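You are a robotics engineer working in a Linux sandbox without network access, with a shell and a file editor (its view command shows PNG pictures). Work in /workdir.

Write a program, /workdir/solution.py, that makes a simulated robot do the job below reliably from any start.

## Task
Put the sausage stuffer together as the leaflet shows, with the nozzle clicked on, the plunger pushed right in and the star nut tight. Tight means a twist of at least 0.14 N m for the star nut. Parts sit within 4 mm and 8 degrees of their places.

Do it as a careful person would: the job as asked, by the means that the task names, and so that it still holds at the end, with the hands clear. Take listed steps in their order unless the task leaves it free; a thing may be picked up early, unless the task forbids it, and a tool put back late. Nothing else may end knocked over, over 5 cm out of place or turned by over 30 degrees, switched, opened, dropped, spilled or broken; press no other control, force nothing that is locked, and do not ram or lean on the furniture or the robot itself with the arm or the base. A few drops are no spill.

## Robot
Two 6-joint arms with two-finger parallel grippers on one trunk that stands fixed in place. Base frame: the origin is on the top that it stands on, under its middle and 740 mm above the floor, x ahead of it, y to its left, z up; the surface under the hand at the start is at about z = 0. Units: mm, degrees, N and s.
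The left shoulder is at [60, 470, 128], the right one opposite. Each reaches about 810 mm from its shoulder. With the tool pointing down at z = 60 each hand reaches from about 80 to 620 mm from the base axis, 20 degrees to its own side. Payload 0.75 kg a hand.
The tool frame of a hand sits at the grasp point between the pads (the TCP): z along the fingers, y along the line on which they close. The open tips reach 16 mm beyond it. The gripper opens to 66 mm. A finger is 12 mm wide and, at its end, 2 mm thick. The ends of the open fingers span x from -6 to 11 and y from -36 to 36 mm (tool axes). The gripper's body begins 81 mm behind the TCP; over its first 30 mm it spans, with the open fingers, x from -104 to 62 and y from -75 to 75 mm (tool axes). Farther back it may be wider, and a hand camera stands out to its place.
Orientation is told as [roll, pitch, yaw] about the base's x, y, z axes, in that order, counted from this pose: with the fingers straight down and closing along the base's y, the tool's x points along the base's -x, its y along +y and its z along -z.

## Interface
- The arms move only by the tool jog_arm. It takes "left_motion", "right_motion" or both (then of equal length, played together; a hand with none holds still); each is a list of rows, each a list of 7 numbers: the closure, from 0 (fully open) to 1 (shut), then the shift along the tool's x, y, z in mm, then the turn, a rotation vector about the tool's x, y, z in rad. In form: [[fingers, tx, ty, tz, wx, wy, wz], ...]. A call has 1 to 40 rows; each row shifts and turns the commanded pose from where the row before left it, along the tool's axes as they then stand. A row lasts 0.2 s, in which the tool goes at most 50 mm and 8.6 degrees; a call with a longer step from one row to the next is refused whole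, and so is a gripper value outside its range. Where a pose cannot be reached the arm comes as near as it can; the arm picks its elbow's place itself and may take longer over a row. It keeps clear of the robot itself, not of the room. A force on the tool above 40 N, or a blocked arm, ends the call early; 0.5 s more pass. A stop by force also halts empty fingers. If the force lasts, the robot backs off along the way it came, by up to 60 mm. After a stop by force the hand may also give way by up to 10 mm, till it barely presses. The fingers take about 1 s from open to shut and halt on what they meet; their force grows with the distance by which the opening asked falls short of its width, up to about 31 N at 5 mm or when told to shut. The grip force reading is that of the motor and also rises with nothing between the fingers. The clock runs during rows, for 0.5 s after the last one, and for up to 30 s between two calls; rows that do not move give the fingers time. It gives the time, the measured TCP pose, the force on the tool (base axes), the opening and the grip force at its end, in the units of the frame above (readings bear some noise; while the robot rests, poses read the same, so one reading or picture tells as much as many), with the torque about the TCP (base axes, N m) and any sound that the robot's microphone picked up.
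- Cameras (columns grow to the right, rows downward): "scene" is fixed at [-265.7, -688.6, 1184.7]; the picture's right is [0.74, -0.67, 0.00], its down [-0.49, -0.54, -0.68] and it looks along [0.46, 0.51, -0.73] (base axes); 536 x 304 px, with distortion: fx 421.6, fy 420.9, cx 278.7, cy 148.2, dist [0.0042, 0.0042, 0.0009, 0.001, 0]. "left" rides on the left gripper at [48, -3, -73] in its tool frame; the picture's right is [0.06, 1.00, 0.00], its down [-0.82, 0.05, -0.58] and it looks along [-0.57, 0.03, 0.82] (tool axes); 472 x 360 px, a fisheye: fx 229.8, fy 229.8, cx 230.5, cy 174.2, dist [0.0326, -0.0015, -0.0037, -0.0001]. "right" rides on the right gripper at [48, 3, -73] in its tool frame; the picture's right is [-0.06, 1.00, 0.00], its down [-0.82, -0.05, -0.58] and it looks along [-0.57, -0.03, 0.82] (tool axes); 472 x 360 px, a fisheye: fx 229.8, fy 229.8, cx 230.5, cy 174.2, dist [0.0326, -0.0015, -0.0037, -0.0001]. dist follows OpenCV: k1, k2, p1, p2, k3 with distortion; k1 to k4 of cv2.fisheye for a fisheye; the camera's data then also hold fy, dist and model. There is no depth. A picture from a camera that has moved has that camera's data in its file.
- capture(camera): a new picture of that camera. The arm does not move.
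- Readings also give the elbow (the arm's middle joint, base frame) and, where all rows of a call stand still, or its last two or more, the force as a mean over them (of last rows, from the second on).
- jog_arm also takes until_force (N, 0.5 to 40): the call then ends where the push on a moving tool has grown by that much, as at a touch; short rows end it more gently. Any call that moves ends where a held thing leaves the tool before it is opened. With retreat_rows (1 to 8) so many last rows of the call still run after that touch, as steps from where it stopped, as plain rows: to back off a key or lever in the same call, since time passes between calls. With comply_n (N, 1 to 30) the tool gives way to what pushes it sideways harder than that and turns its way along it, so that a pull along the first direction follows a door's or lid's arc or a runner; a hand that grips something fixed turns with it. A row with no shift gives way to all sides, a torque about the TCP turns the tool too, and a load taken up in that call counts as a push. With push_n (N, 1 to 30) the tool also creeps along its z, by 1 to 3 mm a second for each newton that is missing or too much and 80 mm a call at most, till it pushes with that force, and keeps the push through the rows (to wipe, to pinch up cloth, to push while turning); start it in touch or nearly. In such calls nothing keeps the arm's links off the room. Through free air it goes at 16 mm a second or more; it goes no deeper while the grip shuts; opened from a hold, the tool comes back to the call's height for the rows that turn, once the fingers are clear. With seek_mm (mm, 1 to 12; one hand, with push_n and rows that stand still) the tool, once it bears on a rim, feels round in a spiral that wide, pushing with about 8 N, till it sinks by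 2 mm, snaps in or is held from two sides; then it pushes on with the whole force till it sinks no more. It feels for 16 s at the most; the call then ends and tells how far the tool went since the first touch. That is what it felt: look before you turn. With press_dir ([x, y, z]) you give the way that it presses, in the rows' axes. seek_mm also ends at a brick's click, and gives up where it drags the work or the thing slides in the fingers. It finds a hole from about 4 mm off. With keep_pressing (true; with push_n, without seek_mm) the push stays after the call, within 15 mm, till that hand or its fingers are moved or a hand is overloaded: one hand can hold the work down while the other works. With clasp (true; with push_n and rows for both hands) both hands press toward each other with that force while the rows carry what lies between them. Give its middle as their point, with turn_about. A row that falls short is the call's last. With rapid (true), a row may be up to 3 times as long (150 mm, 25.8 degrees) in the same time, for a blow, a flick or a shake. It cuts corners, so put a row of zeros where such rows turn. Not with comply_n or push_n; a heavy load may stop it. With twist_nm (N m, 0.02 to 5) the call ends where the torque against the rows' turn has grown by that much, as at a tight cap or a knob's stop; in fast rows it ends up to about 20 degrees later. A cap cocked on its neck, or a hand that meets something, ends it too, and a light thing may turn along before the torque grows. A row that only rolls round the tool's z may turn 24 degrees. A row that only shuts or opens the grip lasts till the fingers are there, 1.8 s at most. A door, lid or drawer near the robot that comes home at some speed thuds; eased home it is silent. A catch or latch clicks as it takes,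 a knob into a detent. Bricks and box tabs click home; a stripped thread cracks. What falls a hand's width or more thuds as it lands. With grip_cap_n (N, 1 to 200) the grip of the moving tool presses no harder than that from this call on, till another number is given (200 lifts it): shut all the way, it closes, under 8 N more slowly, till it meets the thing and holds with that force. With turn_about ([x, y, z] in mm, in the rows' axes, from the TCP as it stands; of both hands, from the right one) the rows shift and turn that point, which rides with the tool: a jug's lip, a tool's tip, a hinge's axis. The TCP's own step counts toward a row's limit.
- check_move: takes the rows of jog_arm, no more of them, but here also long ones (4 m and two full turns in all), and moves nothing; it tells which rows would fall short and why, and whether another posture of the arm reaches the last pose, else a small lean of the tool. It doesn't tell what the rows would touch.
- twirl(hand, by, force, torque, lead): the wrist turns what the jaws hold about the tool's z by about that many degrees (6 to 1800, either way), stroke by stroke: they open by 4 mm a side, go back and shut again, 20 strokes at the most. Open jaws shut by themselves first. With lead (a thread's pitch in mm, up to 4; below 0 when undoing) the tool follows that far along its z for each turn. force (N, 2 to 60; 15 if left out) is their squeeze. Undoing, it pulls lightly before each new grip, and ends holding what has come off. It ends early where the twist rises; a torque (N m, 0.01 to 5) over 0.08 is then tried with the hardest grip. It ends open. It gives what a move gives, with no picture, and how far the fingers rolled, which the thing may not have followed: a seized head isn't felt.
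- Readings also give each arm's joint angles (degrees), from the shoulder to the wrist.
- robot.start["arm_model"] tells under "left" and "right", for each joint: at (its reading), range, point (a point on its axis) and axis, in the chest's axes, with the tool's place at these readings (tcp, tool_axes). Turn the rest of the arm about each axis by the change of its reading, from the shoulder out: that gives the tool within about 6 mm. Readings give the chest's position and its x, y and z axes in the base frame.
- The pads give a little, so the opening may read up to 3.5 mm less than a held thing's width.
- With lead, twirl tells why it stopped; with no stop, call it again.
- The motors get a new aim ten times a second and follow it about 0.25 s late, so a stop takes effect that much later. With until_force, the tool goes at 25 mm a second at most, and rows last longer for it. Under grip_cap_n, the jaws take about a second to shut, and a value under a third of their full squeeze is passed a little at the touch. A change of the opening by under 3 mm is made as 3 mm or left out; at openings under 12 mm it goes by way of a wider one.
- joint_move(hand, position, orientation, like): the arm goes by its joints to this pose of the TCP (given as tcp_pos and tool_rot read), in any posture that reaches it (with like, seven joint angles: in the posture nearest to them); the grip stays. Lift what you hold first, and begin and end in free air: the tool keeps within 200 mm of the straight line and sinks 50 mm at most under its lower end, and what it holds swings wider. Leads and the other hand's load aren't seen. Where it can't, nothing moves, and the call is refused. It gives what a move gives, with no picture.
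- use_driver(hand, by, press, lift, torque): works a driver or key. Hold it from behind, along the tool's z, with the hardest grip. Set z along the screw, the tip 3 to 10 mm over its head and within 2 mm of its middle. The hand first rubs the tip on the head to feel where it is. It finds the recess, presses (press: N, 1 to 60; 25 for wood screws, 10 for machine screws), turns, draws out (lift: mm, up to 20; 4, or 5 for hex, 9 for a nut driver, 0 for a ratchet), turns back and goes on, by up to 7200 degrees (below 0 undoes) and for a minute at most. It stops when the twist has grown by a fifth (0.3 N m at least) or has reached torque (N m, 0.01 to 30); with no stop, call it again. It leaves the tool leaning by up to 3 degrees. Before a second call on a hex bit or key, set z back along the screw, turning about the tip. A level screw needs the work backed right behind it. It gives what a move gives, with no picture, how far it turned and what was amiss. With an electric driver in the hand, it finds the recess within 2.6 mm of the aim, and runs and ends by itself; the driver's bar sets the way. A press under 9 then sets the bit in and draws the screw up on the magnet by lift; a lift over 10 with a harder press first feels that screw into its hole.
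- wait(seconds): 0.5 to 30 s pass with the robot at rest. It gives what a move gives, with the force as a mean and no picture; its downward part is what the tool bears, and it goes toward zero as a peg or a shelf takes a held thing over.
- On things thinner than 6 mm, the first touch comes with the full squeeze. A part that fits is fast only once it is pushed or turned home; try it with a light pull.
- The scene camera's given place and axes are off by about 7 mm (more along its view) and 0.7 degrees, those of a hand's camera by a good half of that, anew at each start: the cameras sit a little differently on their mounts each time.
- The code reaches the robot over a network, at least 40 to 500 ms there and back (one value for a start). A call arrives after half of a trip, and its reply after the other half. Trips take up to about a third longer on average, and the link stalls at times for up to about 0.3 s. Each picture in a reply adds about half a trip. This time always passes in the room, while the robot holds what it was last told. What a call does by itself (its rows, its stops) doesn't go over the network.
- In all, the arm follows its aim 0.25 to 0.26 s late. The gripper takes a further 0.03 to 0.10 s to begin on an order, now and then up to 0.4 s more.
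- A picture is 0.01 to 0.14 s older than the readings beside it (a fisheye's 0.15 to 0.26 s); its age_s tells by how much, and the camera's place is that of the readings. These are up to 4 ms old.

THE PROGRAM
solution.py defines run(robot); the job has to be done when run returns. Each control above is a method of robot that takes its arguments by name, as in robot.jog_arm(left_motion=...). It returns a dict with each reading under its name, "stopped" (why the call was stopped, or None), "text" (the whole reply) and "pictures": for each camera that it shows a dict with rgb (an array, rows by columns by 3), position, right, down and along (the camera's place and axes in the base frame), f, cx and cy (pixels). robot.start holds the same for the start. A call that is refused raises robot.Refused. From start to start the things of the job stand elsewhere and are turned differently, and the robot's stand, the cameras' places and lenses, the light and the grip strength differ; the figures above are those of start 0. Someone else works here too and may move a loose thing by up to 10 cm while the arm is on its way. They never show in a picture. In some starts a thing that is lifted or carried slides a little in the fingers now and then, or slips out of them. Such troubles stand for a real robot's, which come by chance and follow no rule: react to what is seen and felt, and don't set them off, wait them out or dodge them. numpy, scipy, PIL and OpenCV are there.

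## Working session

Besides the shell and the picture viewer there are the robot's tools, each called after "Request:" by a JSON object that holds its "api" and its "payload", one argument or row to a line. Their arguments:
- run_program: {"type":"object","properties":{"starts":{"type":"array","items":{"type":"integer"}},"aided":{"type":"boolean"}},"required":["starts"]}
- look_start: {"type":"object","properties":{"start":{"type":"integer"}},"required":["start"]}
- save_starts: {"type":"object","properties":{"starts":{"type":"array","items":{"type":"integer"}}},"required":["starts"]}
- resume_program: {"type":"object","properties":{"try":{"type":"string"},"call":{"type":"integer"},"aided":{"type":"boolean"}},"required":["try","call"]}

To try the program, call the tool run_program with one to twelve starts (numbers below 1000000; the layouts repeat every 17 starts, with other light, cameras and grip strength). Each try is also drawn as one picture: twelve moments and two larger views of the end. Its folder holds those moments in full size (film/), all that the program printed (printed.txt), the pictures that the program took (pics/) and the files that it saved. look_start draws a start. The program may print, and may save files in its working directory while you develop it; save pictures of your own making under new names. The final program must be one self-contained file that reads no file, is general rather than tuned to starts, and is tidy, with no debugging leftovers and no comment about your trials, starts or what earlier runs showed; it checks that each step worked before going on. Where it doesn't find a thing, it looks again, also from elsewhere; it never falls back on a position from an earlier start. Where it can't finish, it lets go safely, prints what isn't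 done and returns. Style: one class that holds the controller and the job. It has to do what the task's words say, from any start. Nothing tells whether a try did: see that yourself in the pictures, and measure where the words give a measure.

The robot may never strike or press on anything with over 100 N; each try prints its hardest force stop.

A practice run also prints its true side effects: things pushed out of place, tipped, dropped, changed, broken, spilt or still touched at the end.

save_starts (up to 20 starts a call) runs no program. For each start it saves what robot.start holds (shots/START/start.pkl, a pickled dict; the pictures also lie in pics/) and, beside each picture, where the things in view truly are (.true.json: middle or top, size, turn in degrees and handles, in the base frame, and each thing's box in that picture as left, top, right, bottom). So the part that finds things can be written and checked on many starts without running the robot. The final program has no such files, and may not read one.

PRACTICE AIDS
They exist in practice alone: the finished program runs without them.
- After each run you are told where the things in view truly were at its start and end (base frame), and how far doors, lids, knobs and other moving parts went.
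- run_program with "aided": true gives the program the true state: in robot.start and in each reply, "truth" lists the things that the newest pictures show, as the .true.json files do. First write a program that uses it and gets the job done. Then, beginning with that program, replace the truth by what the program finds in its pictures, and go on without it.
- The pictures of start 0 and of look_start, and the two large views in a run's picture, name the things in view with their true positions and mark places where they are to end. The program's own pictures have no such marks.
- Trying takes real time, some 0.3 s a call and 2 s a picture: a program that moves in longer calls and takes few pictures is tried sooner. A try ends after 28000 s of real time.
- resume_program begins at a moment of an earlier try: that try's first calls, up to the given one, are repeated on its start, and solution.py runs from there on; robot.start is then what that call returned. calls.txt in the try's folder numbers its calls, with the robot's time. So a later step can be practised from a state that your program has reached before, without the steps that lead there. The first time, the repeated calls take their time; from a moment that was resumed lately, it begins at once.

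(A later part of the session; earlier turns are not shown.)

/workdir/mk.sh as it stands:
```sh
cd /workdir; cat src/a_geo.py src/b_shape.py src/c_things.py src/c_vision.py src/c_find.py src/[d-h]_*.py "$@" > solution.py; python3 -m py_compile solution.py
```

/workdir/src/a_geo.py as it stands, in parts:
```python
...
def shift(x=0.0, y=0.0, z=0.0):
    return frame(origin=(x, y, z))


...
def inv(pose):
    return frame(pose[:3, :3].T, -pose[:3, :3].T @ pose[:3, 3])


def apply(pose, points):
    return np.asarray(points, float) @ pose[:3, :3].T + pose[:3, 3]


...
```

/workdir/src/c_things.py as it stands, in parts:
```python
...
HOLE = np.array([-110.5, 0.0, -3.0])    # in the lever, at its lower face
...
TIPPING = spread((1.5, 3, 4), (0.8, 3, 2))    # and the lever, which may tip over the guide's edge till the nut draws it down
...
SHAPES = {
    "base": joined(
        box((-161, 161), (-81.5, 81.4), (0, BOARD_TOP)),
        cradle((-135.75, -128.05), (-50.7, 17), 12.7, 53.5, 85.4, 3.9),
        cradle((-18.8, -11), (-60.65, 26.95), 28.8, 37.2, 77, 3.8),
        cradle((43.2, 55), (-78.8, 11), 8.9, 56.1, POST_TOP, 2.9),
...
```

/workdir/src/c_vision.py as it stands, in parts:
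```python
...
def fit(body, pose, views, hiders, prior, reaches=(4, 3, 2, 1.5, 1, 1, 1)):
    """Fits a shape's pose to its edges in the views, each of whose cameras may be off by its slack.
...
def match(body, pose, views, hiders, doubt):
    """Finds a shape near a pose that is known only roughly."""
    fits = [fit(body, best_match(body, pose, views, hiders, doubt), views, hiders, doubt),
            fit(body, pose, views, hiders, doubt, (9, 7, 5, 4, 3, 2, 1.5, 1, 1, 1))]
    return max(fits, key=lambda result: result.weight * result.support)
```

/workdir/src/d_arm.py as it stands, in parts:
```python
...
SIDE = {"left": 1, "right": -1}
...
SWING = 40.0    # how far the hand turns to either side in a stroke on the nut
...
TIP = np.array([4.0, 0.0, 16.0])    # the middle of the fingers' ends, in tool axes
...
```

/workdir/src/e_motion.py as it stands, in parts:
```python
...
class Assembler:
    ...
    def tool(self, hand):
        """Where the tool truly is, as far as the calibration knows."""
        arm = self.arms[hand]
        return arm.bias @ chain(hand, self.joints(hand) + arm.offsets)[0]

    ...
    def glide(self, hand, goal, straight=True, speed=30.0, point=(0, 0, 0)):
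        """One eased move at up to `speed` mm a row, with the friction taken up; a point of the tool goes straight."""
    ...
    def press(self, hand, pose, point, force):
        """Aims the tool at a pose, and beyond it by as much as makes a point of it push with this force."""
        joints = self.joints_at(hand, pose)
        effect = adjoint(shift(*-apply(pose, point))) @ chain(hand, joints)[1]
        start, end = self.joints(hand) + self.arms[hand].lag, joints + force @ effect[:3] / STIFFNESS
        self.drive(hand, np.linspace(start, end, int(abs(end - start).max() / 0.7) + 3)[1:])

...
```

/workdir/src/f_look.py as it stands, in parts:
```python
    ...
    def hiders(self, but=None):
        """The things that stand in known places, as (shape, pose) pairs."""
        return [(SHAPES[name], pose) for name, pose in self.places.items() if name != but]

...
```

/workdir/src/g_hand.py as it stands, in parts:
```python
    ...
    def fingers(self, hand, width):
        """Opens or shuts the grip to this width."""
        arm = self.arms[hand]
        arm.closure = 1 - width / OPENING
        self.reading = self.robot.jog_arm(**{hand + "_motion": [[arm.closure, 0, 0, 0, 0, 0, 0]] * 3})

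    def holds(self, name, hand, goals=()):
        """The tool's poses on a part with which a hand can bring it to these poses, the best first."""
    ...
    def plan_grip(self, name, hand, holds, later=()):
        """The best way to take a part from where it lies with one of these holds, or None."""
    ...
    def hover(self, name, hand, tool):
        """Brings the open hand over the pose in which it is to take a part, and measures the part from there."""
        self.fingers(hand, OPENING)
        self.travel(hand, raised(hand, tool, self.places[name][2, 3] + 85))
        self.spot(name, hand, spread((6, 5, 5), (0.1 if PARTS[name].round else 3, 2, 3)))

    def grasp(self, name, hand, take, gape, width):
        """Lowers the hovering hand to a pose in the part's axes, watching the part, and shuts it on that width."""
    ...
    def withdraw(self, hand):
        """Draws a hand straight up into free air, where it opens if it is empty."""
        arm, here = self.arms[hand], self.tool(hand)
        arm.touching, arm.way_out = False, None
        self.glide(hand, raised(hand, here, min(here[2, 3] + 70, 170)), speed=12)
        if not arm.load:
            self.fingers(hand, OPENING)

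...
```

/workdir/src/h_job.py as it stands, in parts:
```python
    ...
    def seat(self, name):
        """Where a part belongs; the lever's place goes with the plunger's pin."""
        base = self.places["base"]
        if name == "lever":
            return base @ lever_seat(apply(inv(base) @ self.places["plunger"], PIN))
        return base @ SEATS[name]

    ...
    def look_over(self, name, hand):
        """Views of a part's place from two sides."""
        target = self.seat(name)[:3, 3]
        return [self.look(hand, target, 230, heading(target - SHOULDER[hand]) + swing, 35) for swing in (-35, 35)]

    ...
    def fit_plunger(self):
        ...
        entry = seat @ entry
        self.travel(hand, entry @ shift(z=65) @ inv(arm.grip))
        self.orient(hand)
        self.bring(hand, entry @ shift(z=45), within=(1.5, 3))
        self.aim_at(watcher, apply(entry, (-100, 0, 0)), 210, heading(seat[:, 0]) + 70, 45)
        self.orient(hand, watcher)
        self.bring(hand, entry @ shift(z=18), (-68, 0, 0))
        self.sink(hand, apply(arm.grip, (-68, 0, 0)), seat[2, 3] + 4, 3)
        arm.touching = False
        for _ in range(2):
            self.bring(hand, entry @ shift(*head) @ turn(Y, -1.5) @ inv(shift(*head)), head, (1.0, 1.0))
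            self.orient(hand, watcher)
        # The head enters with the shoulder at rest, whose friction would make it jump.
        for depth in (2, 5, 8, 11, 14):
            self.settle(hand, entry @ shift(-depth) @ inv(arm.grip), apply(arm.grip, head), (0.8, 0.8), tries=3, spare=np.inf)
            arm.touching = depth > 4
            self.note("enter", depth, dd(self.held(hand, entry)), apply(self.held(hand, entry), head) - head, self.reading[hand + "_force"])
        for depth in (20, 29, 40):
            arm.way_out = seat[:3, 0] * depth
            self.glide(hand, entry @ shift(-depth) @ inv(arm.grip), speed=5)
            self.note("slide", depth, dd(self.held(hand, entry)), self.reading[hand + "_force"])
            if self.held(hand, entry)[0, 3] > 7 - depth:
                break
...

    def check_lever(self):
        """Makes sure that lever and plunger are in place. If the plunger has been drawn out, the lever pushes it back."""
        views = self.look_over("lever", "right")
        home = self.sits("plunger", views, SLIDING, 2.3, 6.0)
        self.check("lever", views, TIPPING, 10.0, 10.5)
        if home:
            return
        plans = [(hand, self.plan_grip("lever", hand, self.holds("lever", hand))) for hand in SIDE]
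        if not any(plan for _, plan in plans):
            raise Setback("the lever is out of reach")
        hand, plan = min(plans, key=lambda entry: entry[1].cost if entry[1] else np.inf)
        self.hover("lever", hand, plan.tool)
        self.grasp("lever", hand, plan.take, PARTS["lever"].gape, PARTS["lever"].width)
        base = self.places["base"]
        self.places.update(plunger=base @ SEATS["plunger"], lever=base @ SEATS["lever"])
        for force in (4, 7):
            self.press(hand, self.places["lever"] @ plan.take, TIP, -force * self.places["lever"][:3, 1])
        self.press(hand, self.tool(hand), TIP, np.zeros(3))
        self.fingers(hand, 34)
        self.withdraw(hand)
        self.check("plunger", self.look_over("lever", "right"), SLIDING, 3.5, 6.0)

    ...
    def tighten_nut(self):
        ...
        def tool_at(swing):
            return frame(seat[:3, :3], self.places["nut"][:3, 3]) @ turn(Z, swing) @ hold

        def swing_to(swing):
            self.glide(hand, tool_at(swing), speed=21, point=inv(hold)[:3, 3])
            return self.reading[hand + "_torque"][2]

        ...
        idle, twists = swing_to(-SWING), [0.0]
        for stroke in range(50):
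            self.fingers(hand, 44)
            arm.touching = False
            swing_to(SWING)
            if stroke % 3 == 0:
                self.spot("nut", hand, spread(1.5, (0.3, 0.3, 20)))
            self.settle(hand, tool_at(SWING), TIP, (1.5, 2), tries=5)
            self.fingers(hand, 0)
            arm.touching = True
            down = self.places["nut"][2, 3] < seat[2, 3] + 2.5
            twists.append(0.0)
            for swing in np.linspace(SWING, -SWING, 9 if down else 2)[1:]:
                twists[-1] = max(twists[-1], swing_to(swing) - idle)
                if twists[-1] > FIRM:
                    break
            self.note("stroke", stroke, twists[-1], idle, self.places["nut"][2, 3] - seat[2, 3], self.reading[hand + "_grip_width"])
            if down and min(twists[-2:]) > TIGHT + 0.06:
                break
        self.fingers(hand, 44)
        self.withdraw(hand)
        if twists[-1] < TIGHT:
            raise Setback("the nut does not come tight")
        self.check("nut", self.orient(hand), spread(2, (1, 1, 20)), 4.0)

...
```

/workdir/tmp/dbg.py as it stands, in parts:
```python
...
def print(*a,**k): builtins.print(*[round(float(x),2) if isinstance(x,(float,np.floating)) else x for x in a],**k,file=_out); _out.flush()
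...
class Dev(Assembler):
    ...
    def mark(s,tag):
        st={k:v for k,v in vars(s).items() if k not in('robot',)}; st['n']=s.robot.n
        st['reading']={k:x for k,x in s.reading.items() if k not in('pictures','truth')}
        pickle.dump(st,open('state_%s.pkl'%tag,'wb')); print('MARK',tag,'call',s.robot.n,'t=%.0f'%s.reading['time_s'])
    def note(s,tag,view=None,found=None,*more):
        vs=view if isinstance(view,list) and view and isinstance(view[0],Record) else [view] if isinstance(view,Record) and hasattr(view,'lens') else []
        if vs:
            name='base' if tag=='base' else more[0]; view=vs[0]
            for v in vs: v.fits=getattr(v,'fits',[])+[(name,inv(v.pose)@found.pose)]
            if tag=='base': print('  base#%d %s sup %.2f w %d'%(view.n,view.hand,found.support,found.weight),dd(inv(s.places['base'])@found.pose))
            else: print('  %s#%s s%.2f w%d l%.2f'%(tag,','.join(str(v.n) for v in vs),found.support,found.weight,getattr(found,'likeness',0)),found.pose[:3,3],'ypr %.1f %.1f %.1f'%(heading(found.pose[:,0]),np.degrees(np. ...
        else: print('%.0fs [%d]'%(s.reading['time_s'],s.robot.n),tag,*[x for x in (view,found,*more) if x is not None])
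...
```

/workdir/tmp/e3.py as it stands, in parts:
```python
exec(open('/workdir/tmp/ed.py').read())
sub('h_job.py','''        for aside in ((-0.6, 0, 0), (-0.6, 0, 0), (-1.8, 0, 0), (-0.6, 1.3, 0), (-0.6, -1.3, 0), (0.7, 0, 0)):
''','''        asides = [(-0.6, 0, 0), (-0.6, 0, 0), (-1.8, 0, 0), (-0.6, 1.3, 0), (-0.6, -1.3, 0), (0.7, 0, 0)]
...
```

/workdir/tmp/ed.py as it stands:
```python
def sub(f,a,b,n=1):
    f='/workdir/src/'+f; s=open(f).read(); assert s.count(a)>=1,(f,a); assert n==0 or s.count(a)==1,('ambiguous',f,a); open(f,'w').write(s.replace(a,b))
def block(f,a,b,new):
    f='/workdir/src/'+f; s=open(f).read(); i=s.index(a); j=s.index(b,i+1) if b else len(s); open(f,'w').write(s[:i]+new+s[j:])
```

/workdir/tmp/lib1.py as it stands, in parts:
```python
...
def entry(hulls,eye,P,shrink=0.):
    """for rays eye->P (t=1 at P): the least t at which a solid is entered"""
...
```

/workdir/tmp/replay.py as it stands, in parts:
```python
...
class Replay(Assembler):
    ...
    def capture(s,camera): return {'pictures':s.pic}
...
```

View /workdir/tmp/a.png

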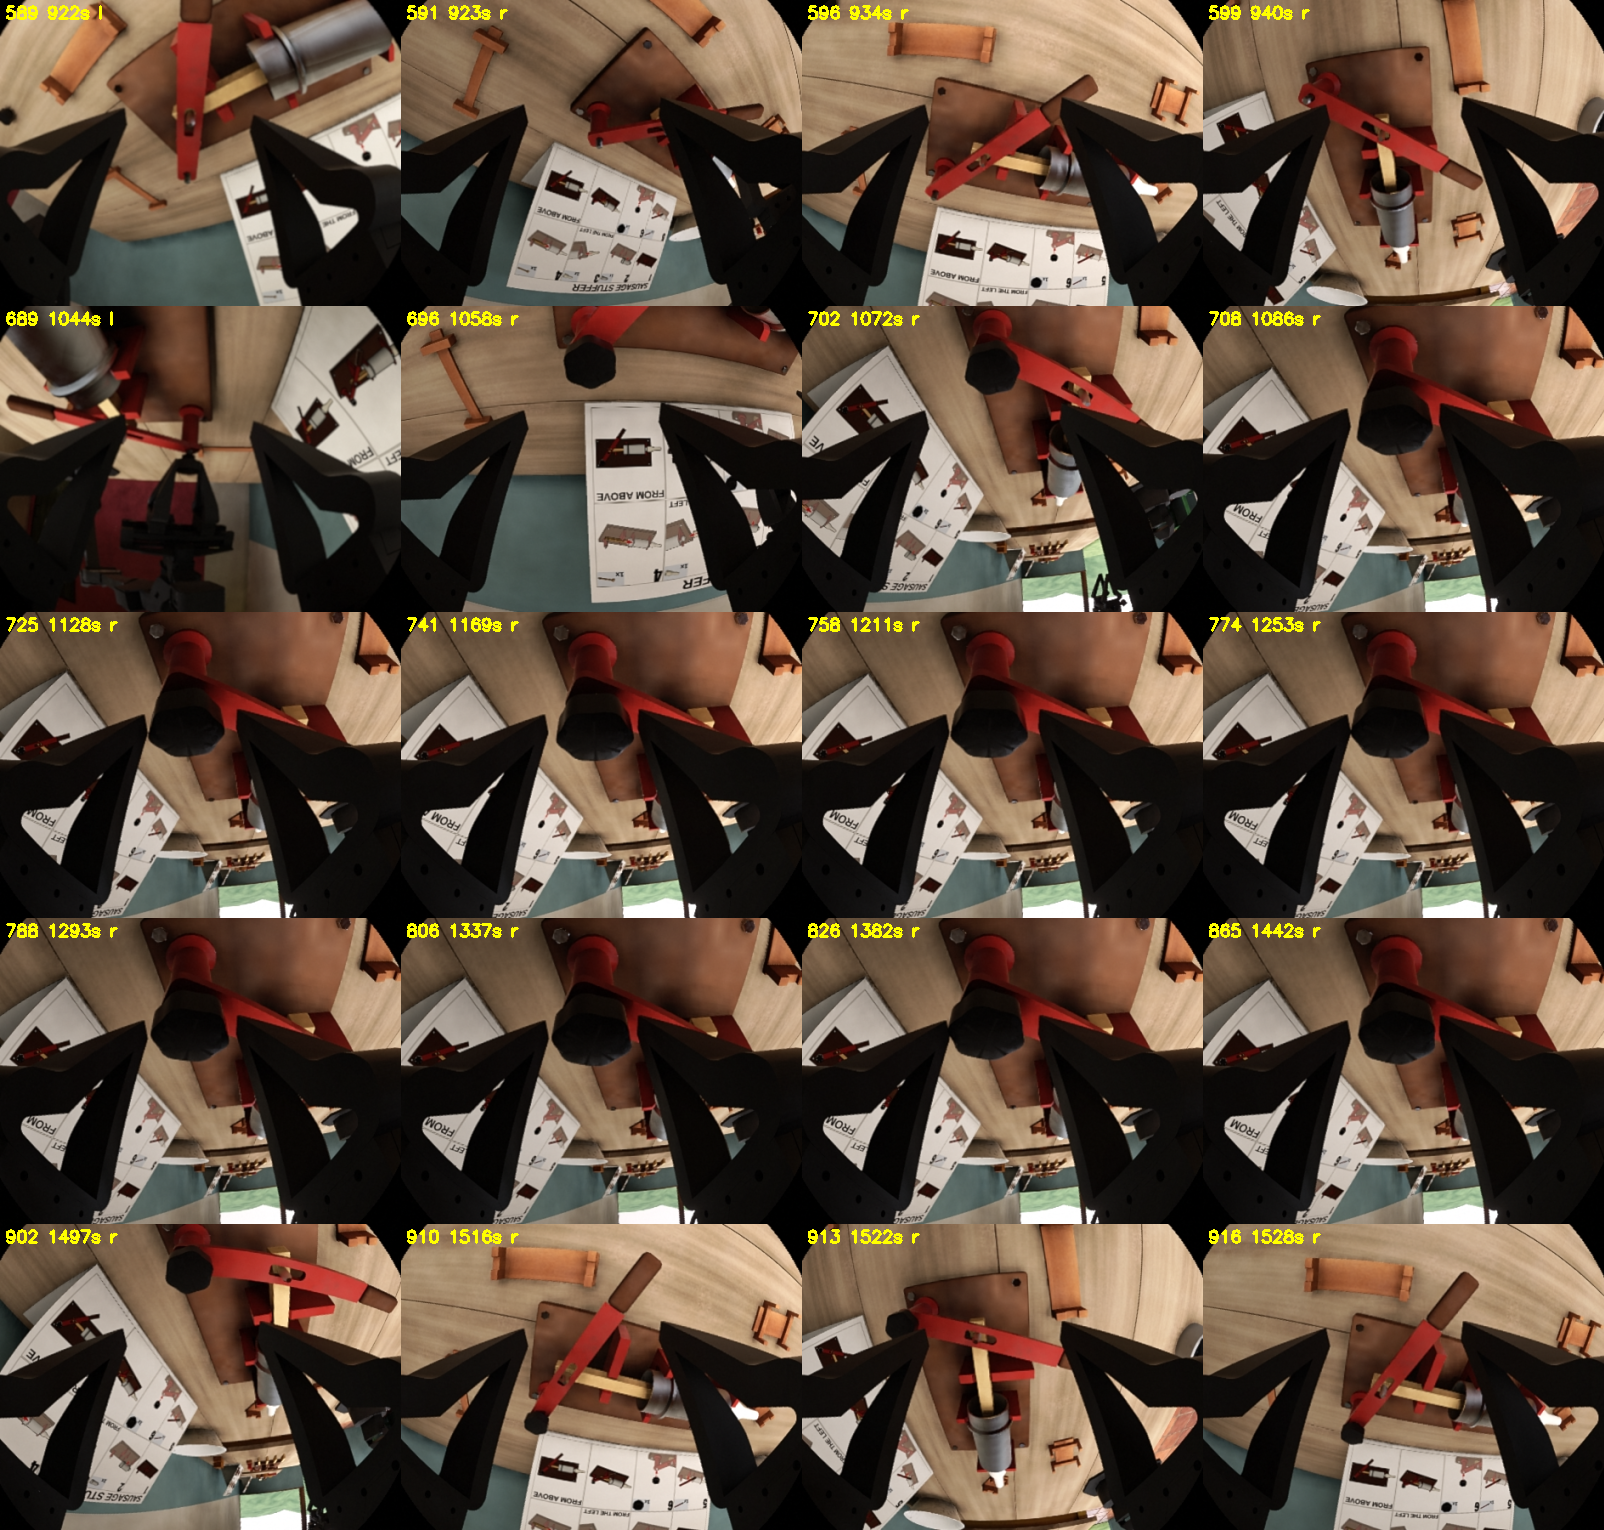

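```bash
cd /workdir; sed -n '820,903p' runs/069_start102/calls.txt | awk '{printf "%s %.1f(%.1f) %s; ", $1,$2,$2-p,$4; p=$2}'; echo; cat tmp/replay.py | head -40; sed -n 60,200p src/e_motion.py
```

```text
820 1368.1(1368.1) jog_arm; 821 1369.8(1.7) jog_arm; 822 1374.3(4.5) jog_arm; 823 1376.2(1.9) jog_arm; 824 1380.7(4.5) jog_arm; 825 1381.9(1.2) wait; 826 1382.1(0.2) capture; 827 1383.2(1.1) jog_arm; 828 1384.9(1.7) jog_arm; 829 1386.2(1.3) jog_arm; 830 1387.5(1.3) jog_arm; 831 1388.8(1.3) jog_arm; 832 1390.1(1.3) jog_arm; 833 1391.4(1.3) jog_arm; 834 1392.7(1.3) jog_arm; 835 1394.3(1.6) jog_arm; 836 1395.6(1.3) jog_arm; 837 1397.3(1.7) jog_arm; 838 1401.8(4.5) jog_arm; 839 1402.7(0.9) jog_arm; 840 1403.6(0.9) jog_arm; 841 1405.5(1.9) jog_arm; 842 1406.8(1.3) jog_arm; 843 1408.0(1.2) jog_arm; 844 1409.4(1.4) jog_arm; 845 1410.8(1.4) jog_arm; 846 1412.0(1.2) jog_arm; 847 1413.3(1.3) jog_arm; 848 1414.6(1.3) jog_arm; 849 1415.9(1.3) jog_arm; 850 1417.8(1.9) jog_arm; 851 1422.3(4.5) jog_arm; 852 1423.2(0.9) jog_arm; 853 1424.7(1.5) jog_arm; 854 1426.0(1.3) jog_arm; 855 1427.3(1.3) jog_arm; 856 1428.6(1.3) jog_arm; 857 1429.9(1.3) jog_arm; 858 1431.2(1.3) jog_arm; 859 1432.5(1.3) jog_arm; 860 1433.8(1.3) jog_arm; 861 1435.0(1.2) jog_arm; 862 1437.0(2.0) jog_arm; 863 1441.5(4.5) jog_arm; 864 1442.7(1.2) wait; 865 1442.8(0.1) capture; 866 1444.0(1.2) jog_arm; 867 1444.8(0.8) jog_arm; 868 1445.7(0.9) jog_arm; 869 1447.2(1.5) jog_arm; 870 1448.5(1.3) jog_arm; 871 1449.8(1.3) jog_arm; 872 1451.1(1.3) jog_arm; 873 1452.4(1.3) jog_arm; 874 1453.7(1.3) jog_arm; 875 1455.0(1.3) jog_arm; 876 1456.3(1.3) jog_arm; 877 1457.6(1.3) jog_arm; 878 1459.9(2.3) jog_arm; 879 1464.5(4.6) jog_arm; 880 1465.4(0.9) jog_arm; 881 1466.9(1.5) jog_arm; 882 1468.2(1.3) jog_arm; 883 1469.5(1.3) jog_arm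; 884 1470.9(1.4) jog_arm; 885 1472.2(1.3) jog_arm; 886 1473.5(1.3) jog_arm; 887 1474.8(1.3) jog_arm; 888 1476.0(1.2) jog_arm; 889 1477.5(1.5) jog_arm; 890 1481.6(4.1) jog_arm; 891 1482.5(0.9) jog_arm; 892 1483.4(0.9) jog_arm; 893 1484.3(0.9) jog_arm; 894 1485.2(0.9) jog_arm; 895 1486.1(0.9) jog_arm; 896 1487.8(1.7) jog_arm; 897 1489.1(1.3) jog_arm; 898 1490.5(1.4) jog_arm; 899 1493.2(2.7) jog_arm; 900 1495.8(2.6) jog_arm; 901 1497.0(1.2) wait; 902 1497.1(0.1) capture; 903 1502.0(4.9) jog_arm; 
# offline replay of a tidy run's pictures; needs a dev log of the same start for the cameras' places on the hands
exec(open('/workdir/tmp/dev.py').read())
import re
class Replay(Assembler):
    def __init__(s,run,devrun):
        d=pickle.load(open(f'/workdir/runs/{devrun}/log.pkl','rb'))
        s.on={h:next(v.on_hand for v in d['views'] if v.hand==h) for h in SIDE}
        s.pics=[p for p in sorted(glob.glob(f'/workdir/runs/{run}/pics/*.png'),key=lambda p:int(os.path.basename(p).split('_')[0])) if not os.path.basename(p).startswith('000_')]
        s.cur={}; s.width={'left':65.9,'right':65.9}; s.log=[]
        for h in SIDE: s.put(h,upright((300,SIDE[h]*440,260)))
        super().__init__(Record(start=s.cur,wait=s.wait,capture=s.capture,Refused=KeyError))
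    def put(s,h,T):
        s.cur[h+'_tcp_pos']=T[:3,3]; s.cur[h+'_tool_rot']=Rotation.from_matrix((T@turn(Y,180))[:3,:3]).as_euler('xyz',degrees=True); s.cur[h+'_grip_width']=s.width[h]
    def wait(s,seconds):
        p=s.pics.pop(0); j=json.load(open(p[:-3]+'json')); j['rgb']=cv2.imread(p)[:,:,::-1].copy(); h=p.split('_')[-1][:-4]
        s.pic={h:j}; s.name=os.path.basename(p); s.put(h,make_view(j).read@inv(s.on[h]))
        if not s.arms[OTHER[h]].load: s.put(OTHER[h],upright((300,SIDE[OTHER[h]]*440,260)))
        return s.cur
    def capture(s,camera): return {'pictures':s.pic}
    def aim_at(s,*a,**k): pass
    def park(s,*a): pass
    def mark(s,*a): pass
    def snap(s,h):
        v=super().snap(h); s.log.append(v); return v
    def note(s,tag,*a):
        if tag in('fingers','base'): return
        print(s.name,tag,*[('s%.2f w%d'%(x.support,x.weight),x.pose[:3,3]) if hasattr(x,'support') else x for x in a if not hasattr(x,'lens') and not isinstance(x,list)])
            stopped = f"the {hand} arm falls short"
        arm.lag = np.zeros(6) if stopped else aims[-1] - self.joints(hand)
        if stopped:
            raise Setback(stopped)
        if not arm.touching:    # in free air, any lag beyond the play is sag, which stays made up for
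            arm.lag = np.clip(arm.lag, -JOINT_PLAY, JOINT_PLAY)

    def glide(self, hand, goal, straight=True, speed=30.0, point=(0, 0, 0)):
        """One eased move at up to `speed` mm a row, with the friction taken up; a point of the tool goes straight."""
        arm, here, pivot = self.arms[hand], self.tool(hand), shift(*point)
        start, end = self.joints(hand), self.joints_at(hand, goal)

        def path(shares):
            if straight:
                return np.array([self.joints_at(hand, between(here @ pivot, goal @ pivot, share) @ inv(pivot)) for share in shares])
            return start + np.outer(shares, end - start)

        poses = [chain(hand, joints)[0] for joints in path(np.linspace(0, 1, 7))]
        steps = np.array([untwist(inv(first) @ second) for first, second in zip(poses, poses[1:])])
        rows = 9.5 * max(np.linalg.norm(steps[:, :3], axis=1).max() / speed,
                         np.linalg.norm(steps[:, 3:], axis=1).max() / np.radians(min(7.0, speed / 3)))
        aims = path(0.5 - 0.5 * np.cos(np.linspace(0, np.pi, int(rows) + 2)))
        lag, lags = arm.lag, []
        for step in np.diff(aims, axis=0):
            wanted = np.where(abs(step) > 0.03, np.sign(step) * JOINT_PLAY, np.clip(lag, -JOINT_PLAY, JOINT_PLAY))
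            lag = lag + np.clip(wanted - lag, -1.5, 1.5)
            lags.append(lag)
        self.drive(hand, aims[1:] + lags)

    def settle(self, hand, goal, point=(0, 0, 0), within=(1.0, 1.0), tries=10, spare=0.6):
        """Nudges the joints till a point of the tool is at its goal, within so many mm level and in height.

        The shoulder, which sticks the most, is left alone unless it is off by over `spare` degrees.
        """
        arm = self.arms[hand]
        for _ in range(tries):
            if not arm.touching and np.linalg.norm(self.reading[hand + "_force"]) > 22:
                raise Setback(f"the {hand} hand bears on something")
            here, joints = self.tool(hand), self.joints(hand)
            miss = apply(goal, point) - apply(here, point)
            twisted = untwist(goal @ inv(here))[3:]
            if np.hypot(*miss[:2]) < within[0] and abs(miss[2]) < within[1] and np.degrees(np.linalg.norm(twisted)) < 1.2:
                return True
            weights = np.r_[1, 1, within[0] / within[1], 60, 60, 60]
            effect = adjoint(shift(*-apply(here, point))) @ chain(hand, joints)[1] * weights[:, None]
            step = np.degrees(np.linalg.lstsq(effect, np.r_[miss, twisted] * weights, rcond=1e-4)[0])
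            if abs(step[1]) < spare:
                step = np.degrees(np.linalg.lstsq(effect * [1, 0, 1, 1, 1, 1], np.r_[miss, twisted] * weights, rcond=1e-4)[0])
            step = np.clip(step, -3, 3)
            lag = np.clip(arm.lag, -JOINT_PLAY, JOINT_PLAY)
            self.drive(hand, [joints + 0.85 * step + np.where(abs(step) > 0.04, 0.4 * lag + 0.6 * np.sign(step) * JOINT_PLAY, lag)])
        return False

    def press(self, hand, pose, point, force):
        """Aims the tool at a pose, and beyond it by as much as makes a point of it push with this force."""
        joints = self.joints_at(hand, pose)
        effect = adjoint(shift(*-apply(pose, point))) @ chain(hand, joints)[1]
        start, end = self.joints(hand) + self.arms[hand].lag, joints + force @ effect[:3] / STIFFNESS
        self.drive(hand, np.linspace(start, end, int(abs(end - start).max() / 0.7) + 3)[1:])

    def sink(self, hand, point, height, limit=6.0, sideways=(0, 0, 0)):
        """Lowers a point of the tool by the shoulder alone, which keeps it on an almost plumb line.

        Tells whether it got down to the height before it bore on something with about `limit` N.
        """
        arm, here = self.arms[hand], self.tool(hand)
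        effect = adjoint(shift(*-apply(here, point))) @ chain(hand, self.joints(hand))[1]
        aim = self.joints(hand) + sideways @ effect[:3] / STIFFNESS
        aim[1] = self.joints(hand)[1] + np.clip(arm.lag[1], 0, JOINT_PLAY[1])
        reach, arm.touching, free_lag = -effect[2, 1], True, JOINT_PLAY[1] + 0.7
        while apply(self.tool(hand), point)[2] > height + 0.3:
            before = self.joints(hand)[1]
            aim[1] += np.degrees(np.clip(apply(self.tool(hand), point)[2] - height, 1.5, 3) / reach)
            self.drive(hand, [aim])
            self.note("  sink", apply(self.tool(hand), point) - apply(here, point), arm.lag[1], self.reading[hand + "_force"])
            if self.joints(hand)[1] > before + 0.1:
                free_lag = min(free_lag, max(arm.lag[1], JOINT_PLAY[1]))
            if arm.lag[1] > free_lag + limit * reach / STIFFNESS[1]:
                return False
        return True

    def clearance(self, hand, pose, width, but=None, floor=REST_HEIGHT):
        """How far the hand at this pose, opened so wide, and its load stay from the floor, the things and the other hand.

        For a grip on the part `but`, neither that part counts nor the other hand, which will have made way.
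        """
        arm, other = self.arms[hand], OTHER[hand]
        own = hand_shapes(pose, width) + ([(SHAPES[arm.load], pose @ arm.grip)] if arm.load else [])
        others = [*self.hiders(but), (TRUNK, np.eye(4))]
        if but is None:
            others += [*self.loads(hand), *self.fingers_of(other), (WRIST, self.tool(other))]
        lowest = min(apply(place, np.concatenate(body.corners))[:, 2].min() for body, place in own)
        return min(lowest - floor, apart(own, others))

    def near(self, hand, pose, mm=8.0):
        step = untwist(inv(self.tool(hand)) @ pose)
        return np.linalg.norm(step[:3]) < mm and np.linalg.norm(step[3:]) < mm / 160

    def cross(self, hand, goal):
        """Goes to a pose in free air, over the top of whatever is in the way."""
        arm = self.arms[hand]
        arm.bias, arm.touching = np.eye(4), False
        here, width, routes = self.tool(hand), self.reading[hand + "_grip_width"], []
        for height in (0, 140, 180, 220, 260, 300):
            ends = [raised(hand, pose, height) for pose in (here, goal)]
            clear = min(self.clearance(hand, chain(hand, joints + arm.offsets)[0], width)
                        for joints in np.linspace(*[self.joints_at(hand, end) for end in ends], 14))
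            routes.append((min(clear, 20) - height / 100, ends))
            if clear >= 20:
                break
        self.note("route", hand, [int(route[0]) for route in routes])
        for stop, straight in zip((*max(routes, key=lambda route: route[0])[1], goal), (True, False, True)):
            if not self.near(hand, stop):
                self.glide(hand, stop, straight, 25.0 if arm.load else 40.0)

    def park(self, hand):
        aside = upright((300, SIDE[hand] * 440, 260))
        if not self.near(hand, aside, 30):
            self.cross(hand, aside)

    def make_way(self, hand):
        """Parks the other hand, unless it is at work with a part."""
        if not self.arms[OTHER[hand]].load:
            self.park(OTHER[hand])

    def travel(self, hand, goal):
        self.make_way(hand)
        self.cross(hand, goal)
```

```bash
cd /workdir; cat > tmp/probe.py <<'E'
def run(robot):
    print({k:v for k,v in robot.start.items() if k.startswith(('right','time','stopped'))})
    robot.capture(camera='right'); robot.capture(camera='scene')
E
cp tmp/probe.py solution.py
```

```text
(no output)
```

Request:
{"api": "resume_program", "payload": {
  "try": "runs/069_start102",
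  "call": 890
}}

```text
start 102: the program ran to its end; ended at 1482 s after 2 calls; force stops 0; side effects: none; picture: runs/070_start102/film.png
truly, at the start (base frame, mm): stuffer barrel middle [273.0, 259.0, 42.0], turned 10.0 degrees; plunger middle [308.0, -132.0, 33.0], turned -83.0 degrees; stuffer lever middle [570.0, -306.0, 8.0], turned -90.0 degrees; sausage nozzle middle [446.0, 379.0, 30.0], turned -141.0 degrees; star nut middle [448.0, 276.0, 11.0], turned 154.0 degrees; barrel rest middle [269.0, 260.0, 15.0], turned -80.0 degrees; plunger rest middle [307.0, -124.0, 14.0], turned -83.0 degrees; nozzle rest middle [444.0, 374.0, 13.0], turned -121.0 degrees; leaflet middle [703.0, 117.0, 133.0], turned -89.0 degrees; lever rest middle [561.0, -272.0, 8.0], turned 180.0 degrees
truly, at the end (base frame, mm): stuffer barrel middle [420.0, 119.0, 68.0], turned -1.0 degrees; plunger middle [420.0, 34.0, 69.0], turned -91.0 degrees; stuffer lever middle [385.0, -47.0, 77.0], turned 160.0 degrees; sausage nozzle middle [421.0, 225.0, 68.0], turned -8.0 degrees; star nut middle [490.0, -85.0, 93.0], turned 33.0 degrees; plunger rest middle [305.0, -125.0, 14.0], turned -84.0 degrees; lever rest middle [561.0, -272.0, 8.0], turned 180.0 degrees; leaflet middle [703.0, 117.0, 133.0], turned -89.0 degrees; nozzle rest middle [444.0, 374.0, 13.0], turned -121.0 degrees; barrel rest middle [269.0, 260.0, 15.0], turned -80.0 degrees
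{'stopped': None, 'time_s': 1481.6, 'right_tcp_pos': [492.9, -85.2, 103.5], 'right_tool_rot': [-0.2, -19.0, 84.2], 'right_force': [-7.2, -5.3, -0.6], 'right_torque': [0.04, -0.08, -0.01], 'right_grip_width': 44.2, 'right_finger_force': 0.0, 'right_joint angles': [37.0, 38.8, 0.0, 57.3, 14.5, 71.2, -50.5], 'right_elbow': [247.1, -329.0, 324.0], "right joints allow a turn about the tool's z of": [220.0, -120.0]}
```

Request:
{"api": "resume_program", "payload": {
  "try": "runs/069_start102",
  "call": 889
}}

```text
start 102: the program ran to its end; ended at 1478 s after 2 calls; force stops 0; side effects: none; picture: runs/071_start102/film.png
truly, at the start (base frame, mm): stuffer barrel middle [273.0, 259.0, 42.0], turned 10.0 degrees; plunger middle [308.0, -132.0, 33.0], turned -83.0 degrees; stuffer lever middle [570.0, -306.0, 8.0], turned -90.0 degrees; sausage nozzle middle [446.0, 379.0, 30.0], turned -141.0 degrees; star nut middle [448.0, 276.0, 11.0], turned 154.0 degrees; barrel rest middle [269.0, 260.0, 15.0], turned -80.0 degrees; plunger rest middle [307.0, -124.0, 14.0], turned -83.0 degrees; nozzle rest middle [444.0, 374.0, 13.0], turned -121.0 degrees; leaflet middle [703.0, 117.0, 133.0], turned -89.0 degrees; lever rest middle [561.0, -272.0, 8.0], turned 180.0 degrees
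truly, at the end (base frame, mm): stuffer barrel middle [419.0, 119.0, 68.0], turned -1.0 degrees; plunger middle [419.0, 57.0, 68.0], turned -90.0 degrees; stuffer lever middle [398.0, -22.0, 78.0], turned 145.0 degrees; sausage nozzle middle [419.0, 225.0, 68.0], turned -8.0 degrees; star nut middle [490.0, -85.0, 93.0], turned 33.0 degrees; plunger rest middle [305.0, -125.0, 14.0], turned -84.0 degrees; lever rest middle [561.0, -272.0, 8.0], turned 180.0 degrees; leaflet middle [703.0, 117.0, 133.0], turned -89.0 degrees; nozzle rest middle [444.0, 374.0, 13.0], turned -121.0 degrees; barrel rest middle [269.0, 260.0, 15.0], turned -80.0 degrees
{'stopped': None, 'time_s': 1477.5, 'right_tcp_pos': [487.1, -81.3, 102.2], 'right_tool_rot': [0.0, -19.9, 11.1], 'right_force': [-4.7, -4.0, 0.1], 'right_mean force': [-3.95, -4.43, -0.43], 'right_torque': [0.01, -0.1, 0.03], 'right_grip_width': 44.2, 'right_finger_force': 0.1, 'right_joint angles': [46.2, 35.9, 0.0, 63.0, -12.5, 65.2, 38.7], 'right_elbow': [215.0, -308.1, 335.9], "right joints allow a turn about the tool's z of": [130.0, -210.0]}
```

```bash
cd /workdir; grep -n "SWING\s*=" -r src; grep -h "stroke" runs/0[4-6]*/dbg.txt | tail -40
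```

```text
src/d_arm.py:13:SWING = 40.0    # how far the hand turns to either side in a stroke on the nut
1586s [1239] stroke 15 0.03 0.04 2.79 30.1
1600s [1244] stroke 16 0.04 0.04 2.79 30.6
1613s [1249] stroke 17 0.04 0.04 2.79 30.8
1633s [1263] stroke 18 0.04 0.04 2.1 30.6
1651s [1275] stroke 19 0.04 0.04 2.1 30.2
1670s [1287] stroke 20 0.04 0.04 2.1 30.8
1689s [1301] stroke 21 0.04 0.04 1.23 30.8
1708s [1313] stroke 22 0.04 0.04 1.23 30.1
1726s [1324] stroke 23 0.04 0.04 1.23 30.4
1745s [1337] stroke 24 0.01 0.04 0.03 30.8
1762s [1348] stroke 25 0.51 0.04 0.03 30.2
1773s [1356] stroke 26 0.58 0.04 0.03 30.1
932s [691] stroke 0 0.06 0.03 6.74 30.7
944s [695] stroke 1 0.03 0.03 6.74 31.1
956s [699] stroke 2 0.03 0.03 6.74 30.4
971s [707] stroke 3 0.06 0.03 5.99 30.7
984s [712] stroke 4 0.05 0.03 5.99 31.1
1000s [721] stroke 5 0.06 0.03 5.99 30.7
1014s [727] stroke 6 0.04 0.03 5.13 30.2
1025s [731] stroke 7 0.08 0.03 5.13 31.1
1037s [735] stroke 8 0.04 0.03 5.13 30.7
1050s [741] stroke 9 0.06 0.03 4.33 30.2
1065s [748] stroke 10 0.04 0.03 4.33 30.7
1077s [752] stroke 11 0.06 0.03 4.33 31.1
1090s [758] stroke 12 0.05 0.03 3.64 30.2
1102s [762] stroke 13 0.09 0.03 3.64 30.7
1114s [766] stroke 14 0.06 0.03 3.64 31.1
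1127s [772] stroke 15 0.01 0.03 2.77 30.4
1139s [776] stroke 16 0.07 0.03 2.77 30.7
1151s [780] stroke 17 0.08 0.03 2.77 31.1
1170s [793] stroke 18 0.06 0.03 1.76 30.4
1187s [804] stroke 19 0.05 0.03 1.76 30.4
1204s [815] stroke 20 0.06 0.03 1.76 30.9
1225s [830] stroke 21 0.06 0.03 1.25 30.9
1243s [842] stroke 22 0.06 0.03 1.25 30.2
1263s [856] stroke 23 0.07 0.03 1.25 30.7
1285s [872] stroke 24 0.1 0.03 0.24 30.9
1305s [887] stroke 25 0.09 0.03 0.24 30.9
1320s [896] stroke 26 0.64 0.03 0.24 30.7
1333s [907] stroke 27 0.61 0.03 -0.57 30.7
```

```bash
cd /workdir; ls runs/070_start102/pics runs/071_start102/pics; python3 - <<'E'
import cv2,numpy as np,glob
ims=[cv2.resize(cv2.imread(sorted(glob.glob(f'runs/{r}_start102/pics/*right.png'))[-1]),None,fx=1.7,fy=1.7,interpolation=cv2.INTER_CUBIC) for r in('071','070')]
im=np.hstack(ims); cv2.imwrite('tmp/a.png',(255*(im/255.)**.6).astype(np.uint8))
E
grep -n "def holding" -A12 src/d_arm.py; grep -n "^TIP" src/*.py; cat src/f_look.py | sed -n 1,75p
```

```text
runs/070_start102/pics:
955_right.json
955_right.png
956_scene.json
956_scene.png

runs/071_start102/pics:
953_right.json
953_right.png
954_scene.json
954_scene.png
74:def holding(spot, yaw, lean, depth):
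75-    """The tool's pose on a part that it takes at this x, with the fingertips so far below the part's middle."""
76-    beyond = (depth - 4.5 * abs(np.sin(np.radians(lean)))) / np.cos(np.radians(lean))
77-    return upright((spot, 0, 0), yaw, lean) @ shift(-TIP[0], 0, beyond - TIP[2])
78-
79-
80-def swung(grip, degrees):
81-    """A held part's pose in tool axes, once it has swung about the pads."""
82-    return shift(*PADS) @ turn(Y, degrees) @ shift(*-PADS) @ grip
83-
84-
85-def looking_at(target, distance, yaw, slant, roll=0.0):
86-    """The tool pose whose camera sees the target from that far, `slant` off the vertical."""
src/c_things.py:16:TIPPING = spread((1.5, 3, 4), (0.8, 3, 2))    # and the lever, which may tip over the guide's edge till the nut draws it down
src/d_arm.py:15:TIP = np.array([4.0, 0.0, 16.0])    # the middle of the fingers' ends, in tool axes

    # ------------------------------------------------------------ looking

    def hiders(self, but=None):
        """The things that stand in known places, as (shape, pose) pairs."""
        return [(SHAPES[name], pose) for name, pose in self.places.items() if name != but]

    def loads(self, but=None):
        """What the hands hold, as (shape, pose) pairs."""
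        return [(SHAPES[arm.load], self.tool(hand) @ arm.grip) for hand, arm in self.arms.items() if arm.load and hand != but]

    def fingers_of(self, hand):
        return finger_shapes(self.tool(hand), self.reading[hand + "_grip_width"])

    def camera_model(self, view):
        """The camera's pose by the calibration, and how the calibration's numbers move it."""
        arm = self.arms[view.hand]
        tool, twists = chain(view.hand, view.joints + arm.offsets)
        seat = twist(np.median(arm.seats, axis=0)) if arm.seats else np.eye(4)
        pose = tool @ inv(seat) @ view.on_hand @ arm.mount
        effect = np.zeros((6, 30))
        first = 0 if view.hand == "left" else 12
        effect[:, first:first + 12] = np.c_[adjoint(inv(pose)) @ twists, np.eye(6)]
        effect[:, 24:] = -adjoint(inv(pose) @ self.places.get("base", np.eye(4)))
        return pose, effect

    def calibrate(self):
        """Fits the joints' offsets, the cameras' mounts and the base's pose to all sightings of the base."""
        prior = np.linalg.inv(UNCALIBRATED)
        for round_ in range(4):
            base = self.places["base"]
            level = shift(*base[:2, 3], BASE_HEIGHT) @ turn(Z, heading(base[:, 0]))
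            state = np.r_[np.concatenate([np.r_[np.radians(arm.offsets), untwist(arm.mount)] for arm in self.arms.values()]),
                          untwist(inv(level) @ base)]
            information, pull = prior.copy(), -prior @ state
            for view in self.sightings:
                pose, effect = self.camera_model(view)
                miss = untwist(inv(pose) @ base @ view.from_base)
                weight = view.certainty / (1 + (round_ > 0) * miss @ view.certainty @ miss / 20)
                information, pull = information + effect.T @ weight @ effect, pull + effect.T @ weight @ miss
            step = np.linalg.solve(information, pull)
            for arm, part in zip(self.arms.values(), step[:24].reshape(2, 12)):
                arm.offsets, arm.mount = arm.offsets + np.degrees(part[:6]), arm.mount @ twist(part[6:])
            self.places["base"] = base @ twist(step[24:])
        self.doubt = np.linalg.inv(information)

    def snap(self, hand):
        """A picture from a hand at rest, with its camera's pose by the calibration.

        A hand's first pictures tell its camera's colour cast by the table, and how it is seated by the fingertips.
        """
        arm = self.arms[hand]
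        self.reading, arm.bias = self.robot.wait(seconds=0.5), np.eye(4)
        view = make_view(self.robot.capture(camera=hand)["pictures"][hand])
        if arm.table is None:
            arm.table = table_colour(view, BIRCH, (0.25, 0.12, 0.08))[0]
        view.hand, view.joints, view.table = hand, self.joints(hand), arm.table
        view.on_hand = inv(chain(hand, view.joints)[0]) @ view.read
        if len(arm.seats) < 7 and not arm.load:
            own = Record(**vars(view), pose=view.on_hand, slack=np.zeros((6, 6)))
            found = match(fingertips(self.reading[hand + "_grip_width"]), np.eye(4), [own], [], spread(4, 0.2))
            self.note("fingers", found.support, dd(found.pose))
            arm.seats += [untwist(found.pose)] * int(found.support > 0.7)
        view.pose, effect = self.camera_model(view)
        view.slack = effect @ self.doubt @ effect.T + WOBBLE
        for body, pose in self.fingers_of(hand) + self.fingers_of(OTHER[hand]) + [(GRIPPER_BODY, self.tool(OTHER[hand]))]:
            view.blocked |= cover(view, body, pose, 4)
        return view

    def sight_base(self, view, learn=True):
        """Corrects a view's pose by the base's edges in it, and tells whether they were found."""
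        base, slack = self.places["base"], view.slack
        carry = adjoint(inv(base) @ view.pose)
        view.slack = np.zeros((6, 6))
        found = match(SHAPES["base"], base, [view], self.hiders("base") + self.loads(), carry @ slack @ carry.T * 2)
```

View /workdir/tmp/a.png

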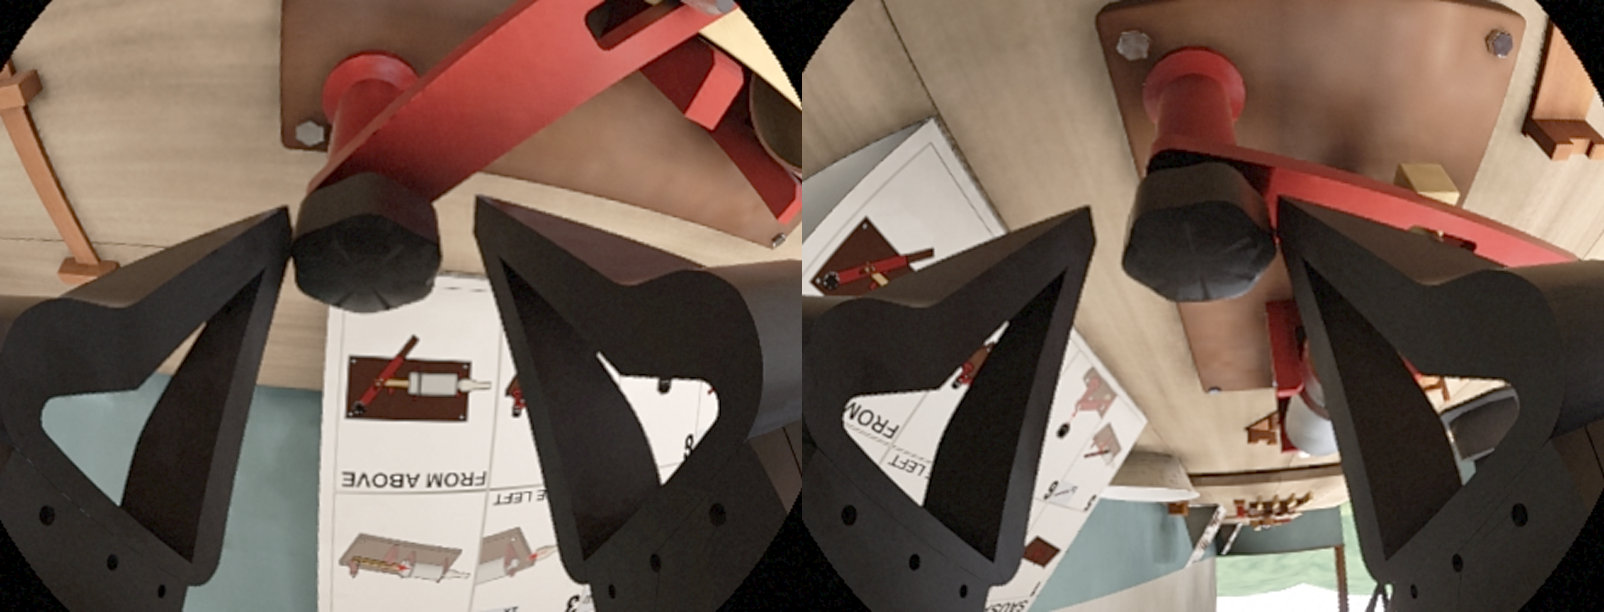

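```bash
cd /workdir; python3 - <<'E'
exec(open('tmp/ed.py').read())
sub('h_job.py','''        def swing_to(swing):
            self.glide(hand, tool_at(swing), speed=21, point=inv(hold)[:3, 3])''','''        def swing_to(swing, lift=0):
            self.glide(hand, shift(z=lift) @ tool_at(swing), speed=21, point=inv(hold)[:3, 3])''')
sub('h_job.py','''            arm.touching = False
            swing_to(SWING)
            if stroke % 3 == 0:''','''            arm.touching = False
            self.glide(hand, shift(z=7) @ self.tool(hand), speed=8)    # on the way back, a finger passes over the lever
            swing_to(SWING, 7)
            self.note("back", apply(self.tool(hand), TIP) - apply(tool_at(SWING), TIP))
            swing_to(SWING)
            self.note("low", apply(self.tool(hand), TIP) - apply(tool_at(SWING), TIP))
            if stroke % 3 == 0:''')
sub('h_job.py','''            self.fingers(hand, 0)
            arm.touching = True
            down =''','''            self.note("set", apply(self.tool(hand), TIP) - apply(tool_at(SWING), TIP))
            self.fingers(hand, 0)
            arm.touching = True
            down =''')
sub('h_job.py','''            if down and min(twists[-2:])''','''            self.note("end", apply(self.tool(hand), TIP) - apply(tool_at(swing), TIP))
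            if down and min(twists[-2:])''')
sub('h_job.py','''    def check_lever(self):
        """Makes sure that lever and plunger are in place. If the plunger has been drawn out, the lever pushes it back."""
        views = self.look_over("lever", "right")
''','''    def sweep_lever(self, views):
        """Finds lever and plunger anywhere along their stroke."""
        fits = []
        for out in range(0, 73, 6):
            self.places["plunger"] = self.seat("plunger") @ shift(out)
            fits.append((match(SHAPES["lever"], self.seat("lever"), views, self.hiders("lever"), TIPPING), self.places["plunger"]))
        self.note("sweep", [int(fit.weight * fit.support) for fit, _ in fits])
        self.places["plunger"] = max(fits, key=lambda fit: fit[0].weight * fit[0].support)[1]
        self.places["lever"] = self.seat("lever")

    def check_lever(self):
        """Makes sure that lever and plunger are in place. If the plunger has been drawn out, the lever pushes it back."""
        views = self.look_over("lever", "right")
        if self.wary:
            self.sweep_lever(views)
''')
sub('h_job.py','''        for force in (4, 7):
            self.press(hand, self.places["lever"] @ plan.take''','''        self.glide(hand, self.places["lever"] @ plan.take, speed=8, point=apply(inv(plan.take), HOLE))
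        for force in (4, 7):
            self.press(hand, self.places["lever"] @ plan.take''')
E
cat > tmp/xl.py <<'E'
_tight=Dev.tighten_nut
def tighten_nut(s):
    _tight(s)
    out=[12,24,40,60][int(abs(s.robot.start['right_tcp_pos'][0])*10)%4]
    plans = [(hand, s.plan_grip("lever", hand, s.holds("lever", hand))) for hand in SIDE]
    hand, plan = min(plans, key=lambda entry: entry[1].cost if entry[1] else np.inf)
    s.mark('tight')
    s.hover("lever", hand, plan.tool); s.grasp("lever", hand, plan.take, 40, 23)
    keep=dict(s.places)
    s.places['plunger']=s.seat('plunger')@shift(out); goal=s.seat('lever')
    s.glide(hand, goal@plan.take, speed=8, point=apply(inv(plan.take), HOLE))
    s.press(hand, s.tool(hand), TIP, np.zeros(3)); s.fingers(hand,34); s.withdraw(hand)
    s.places=keep; print('Setback INJECT out',out)
Dev.tighten_nut=tighten_nut
def script(a): a.run()
E
sh mk.sh tmp/dbg.py tmp/xl.py
```

```text
(no output)
```

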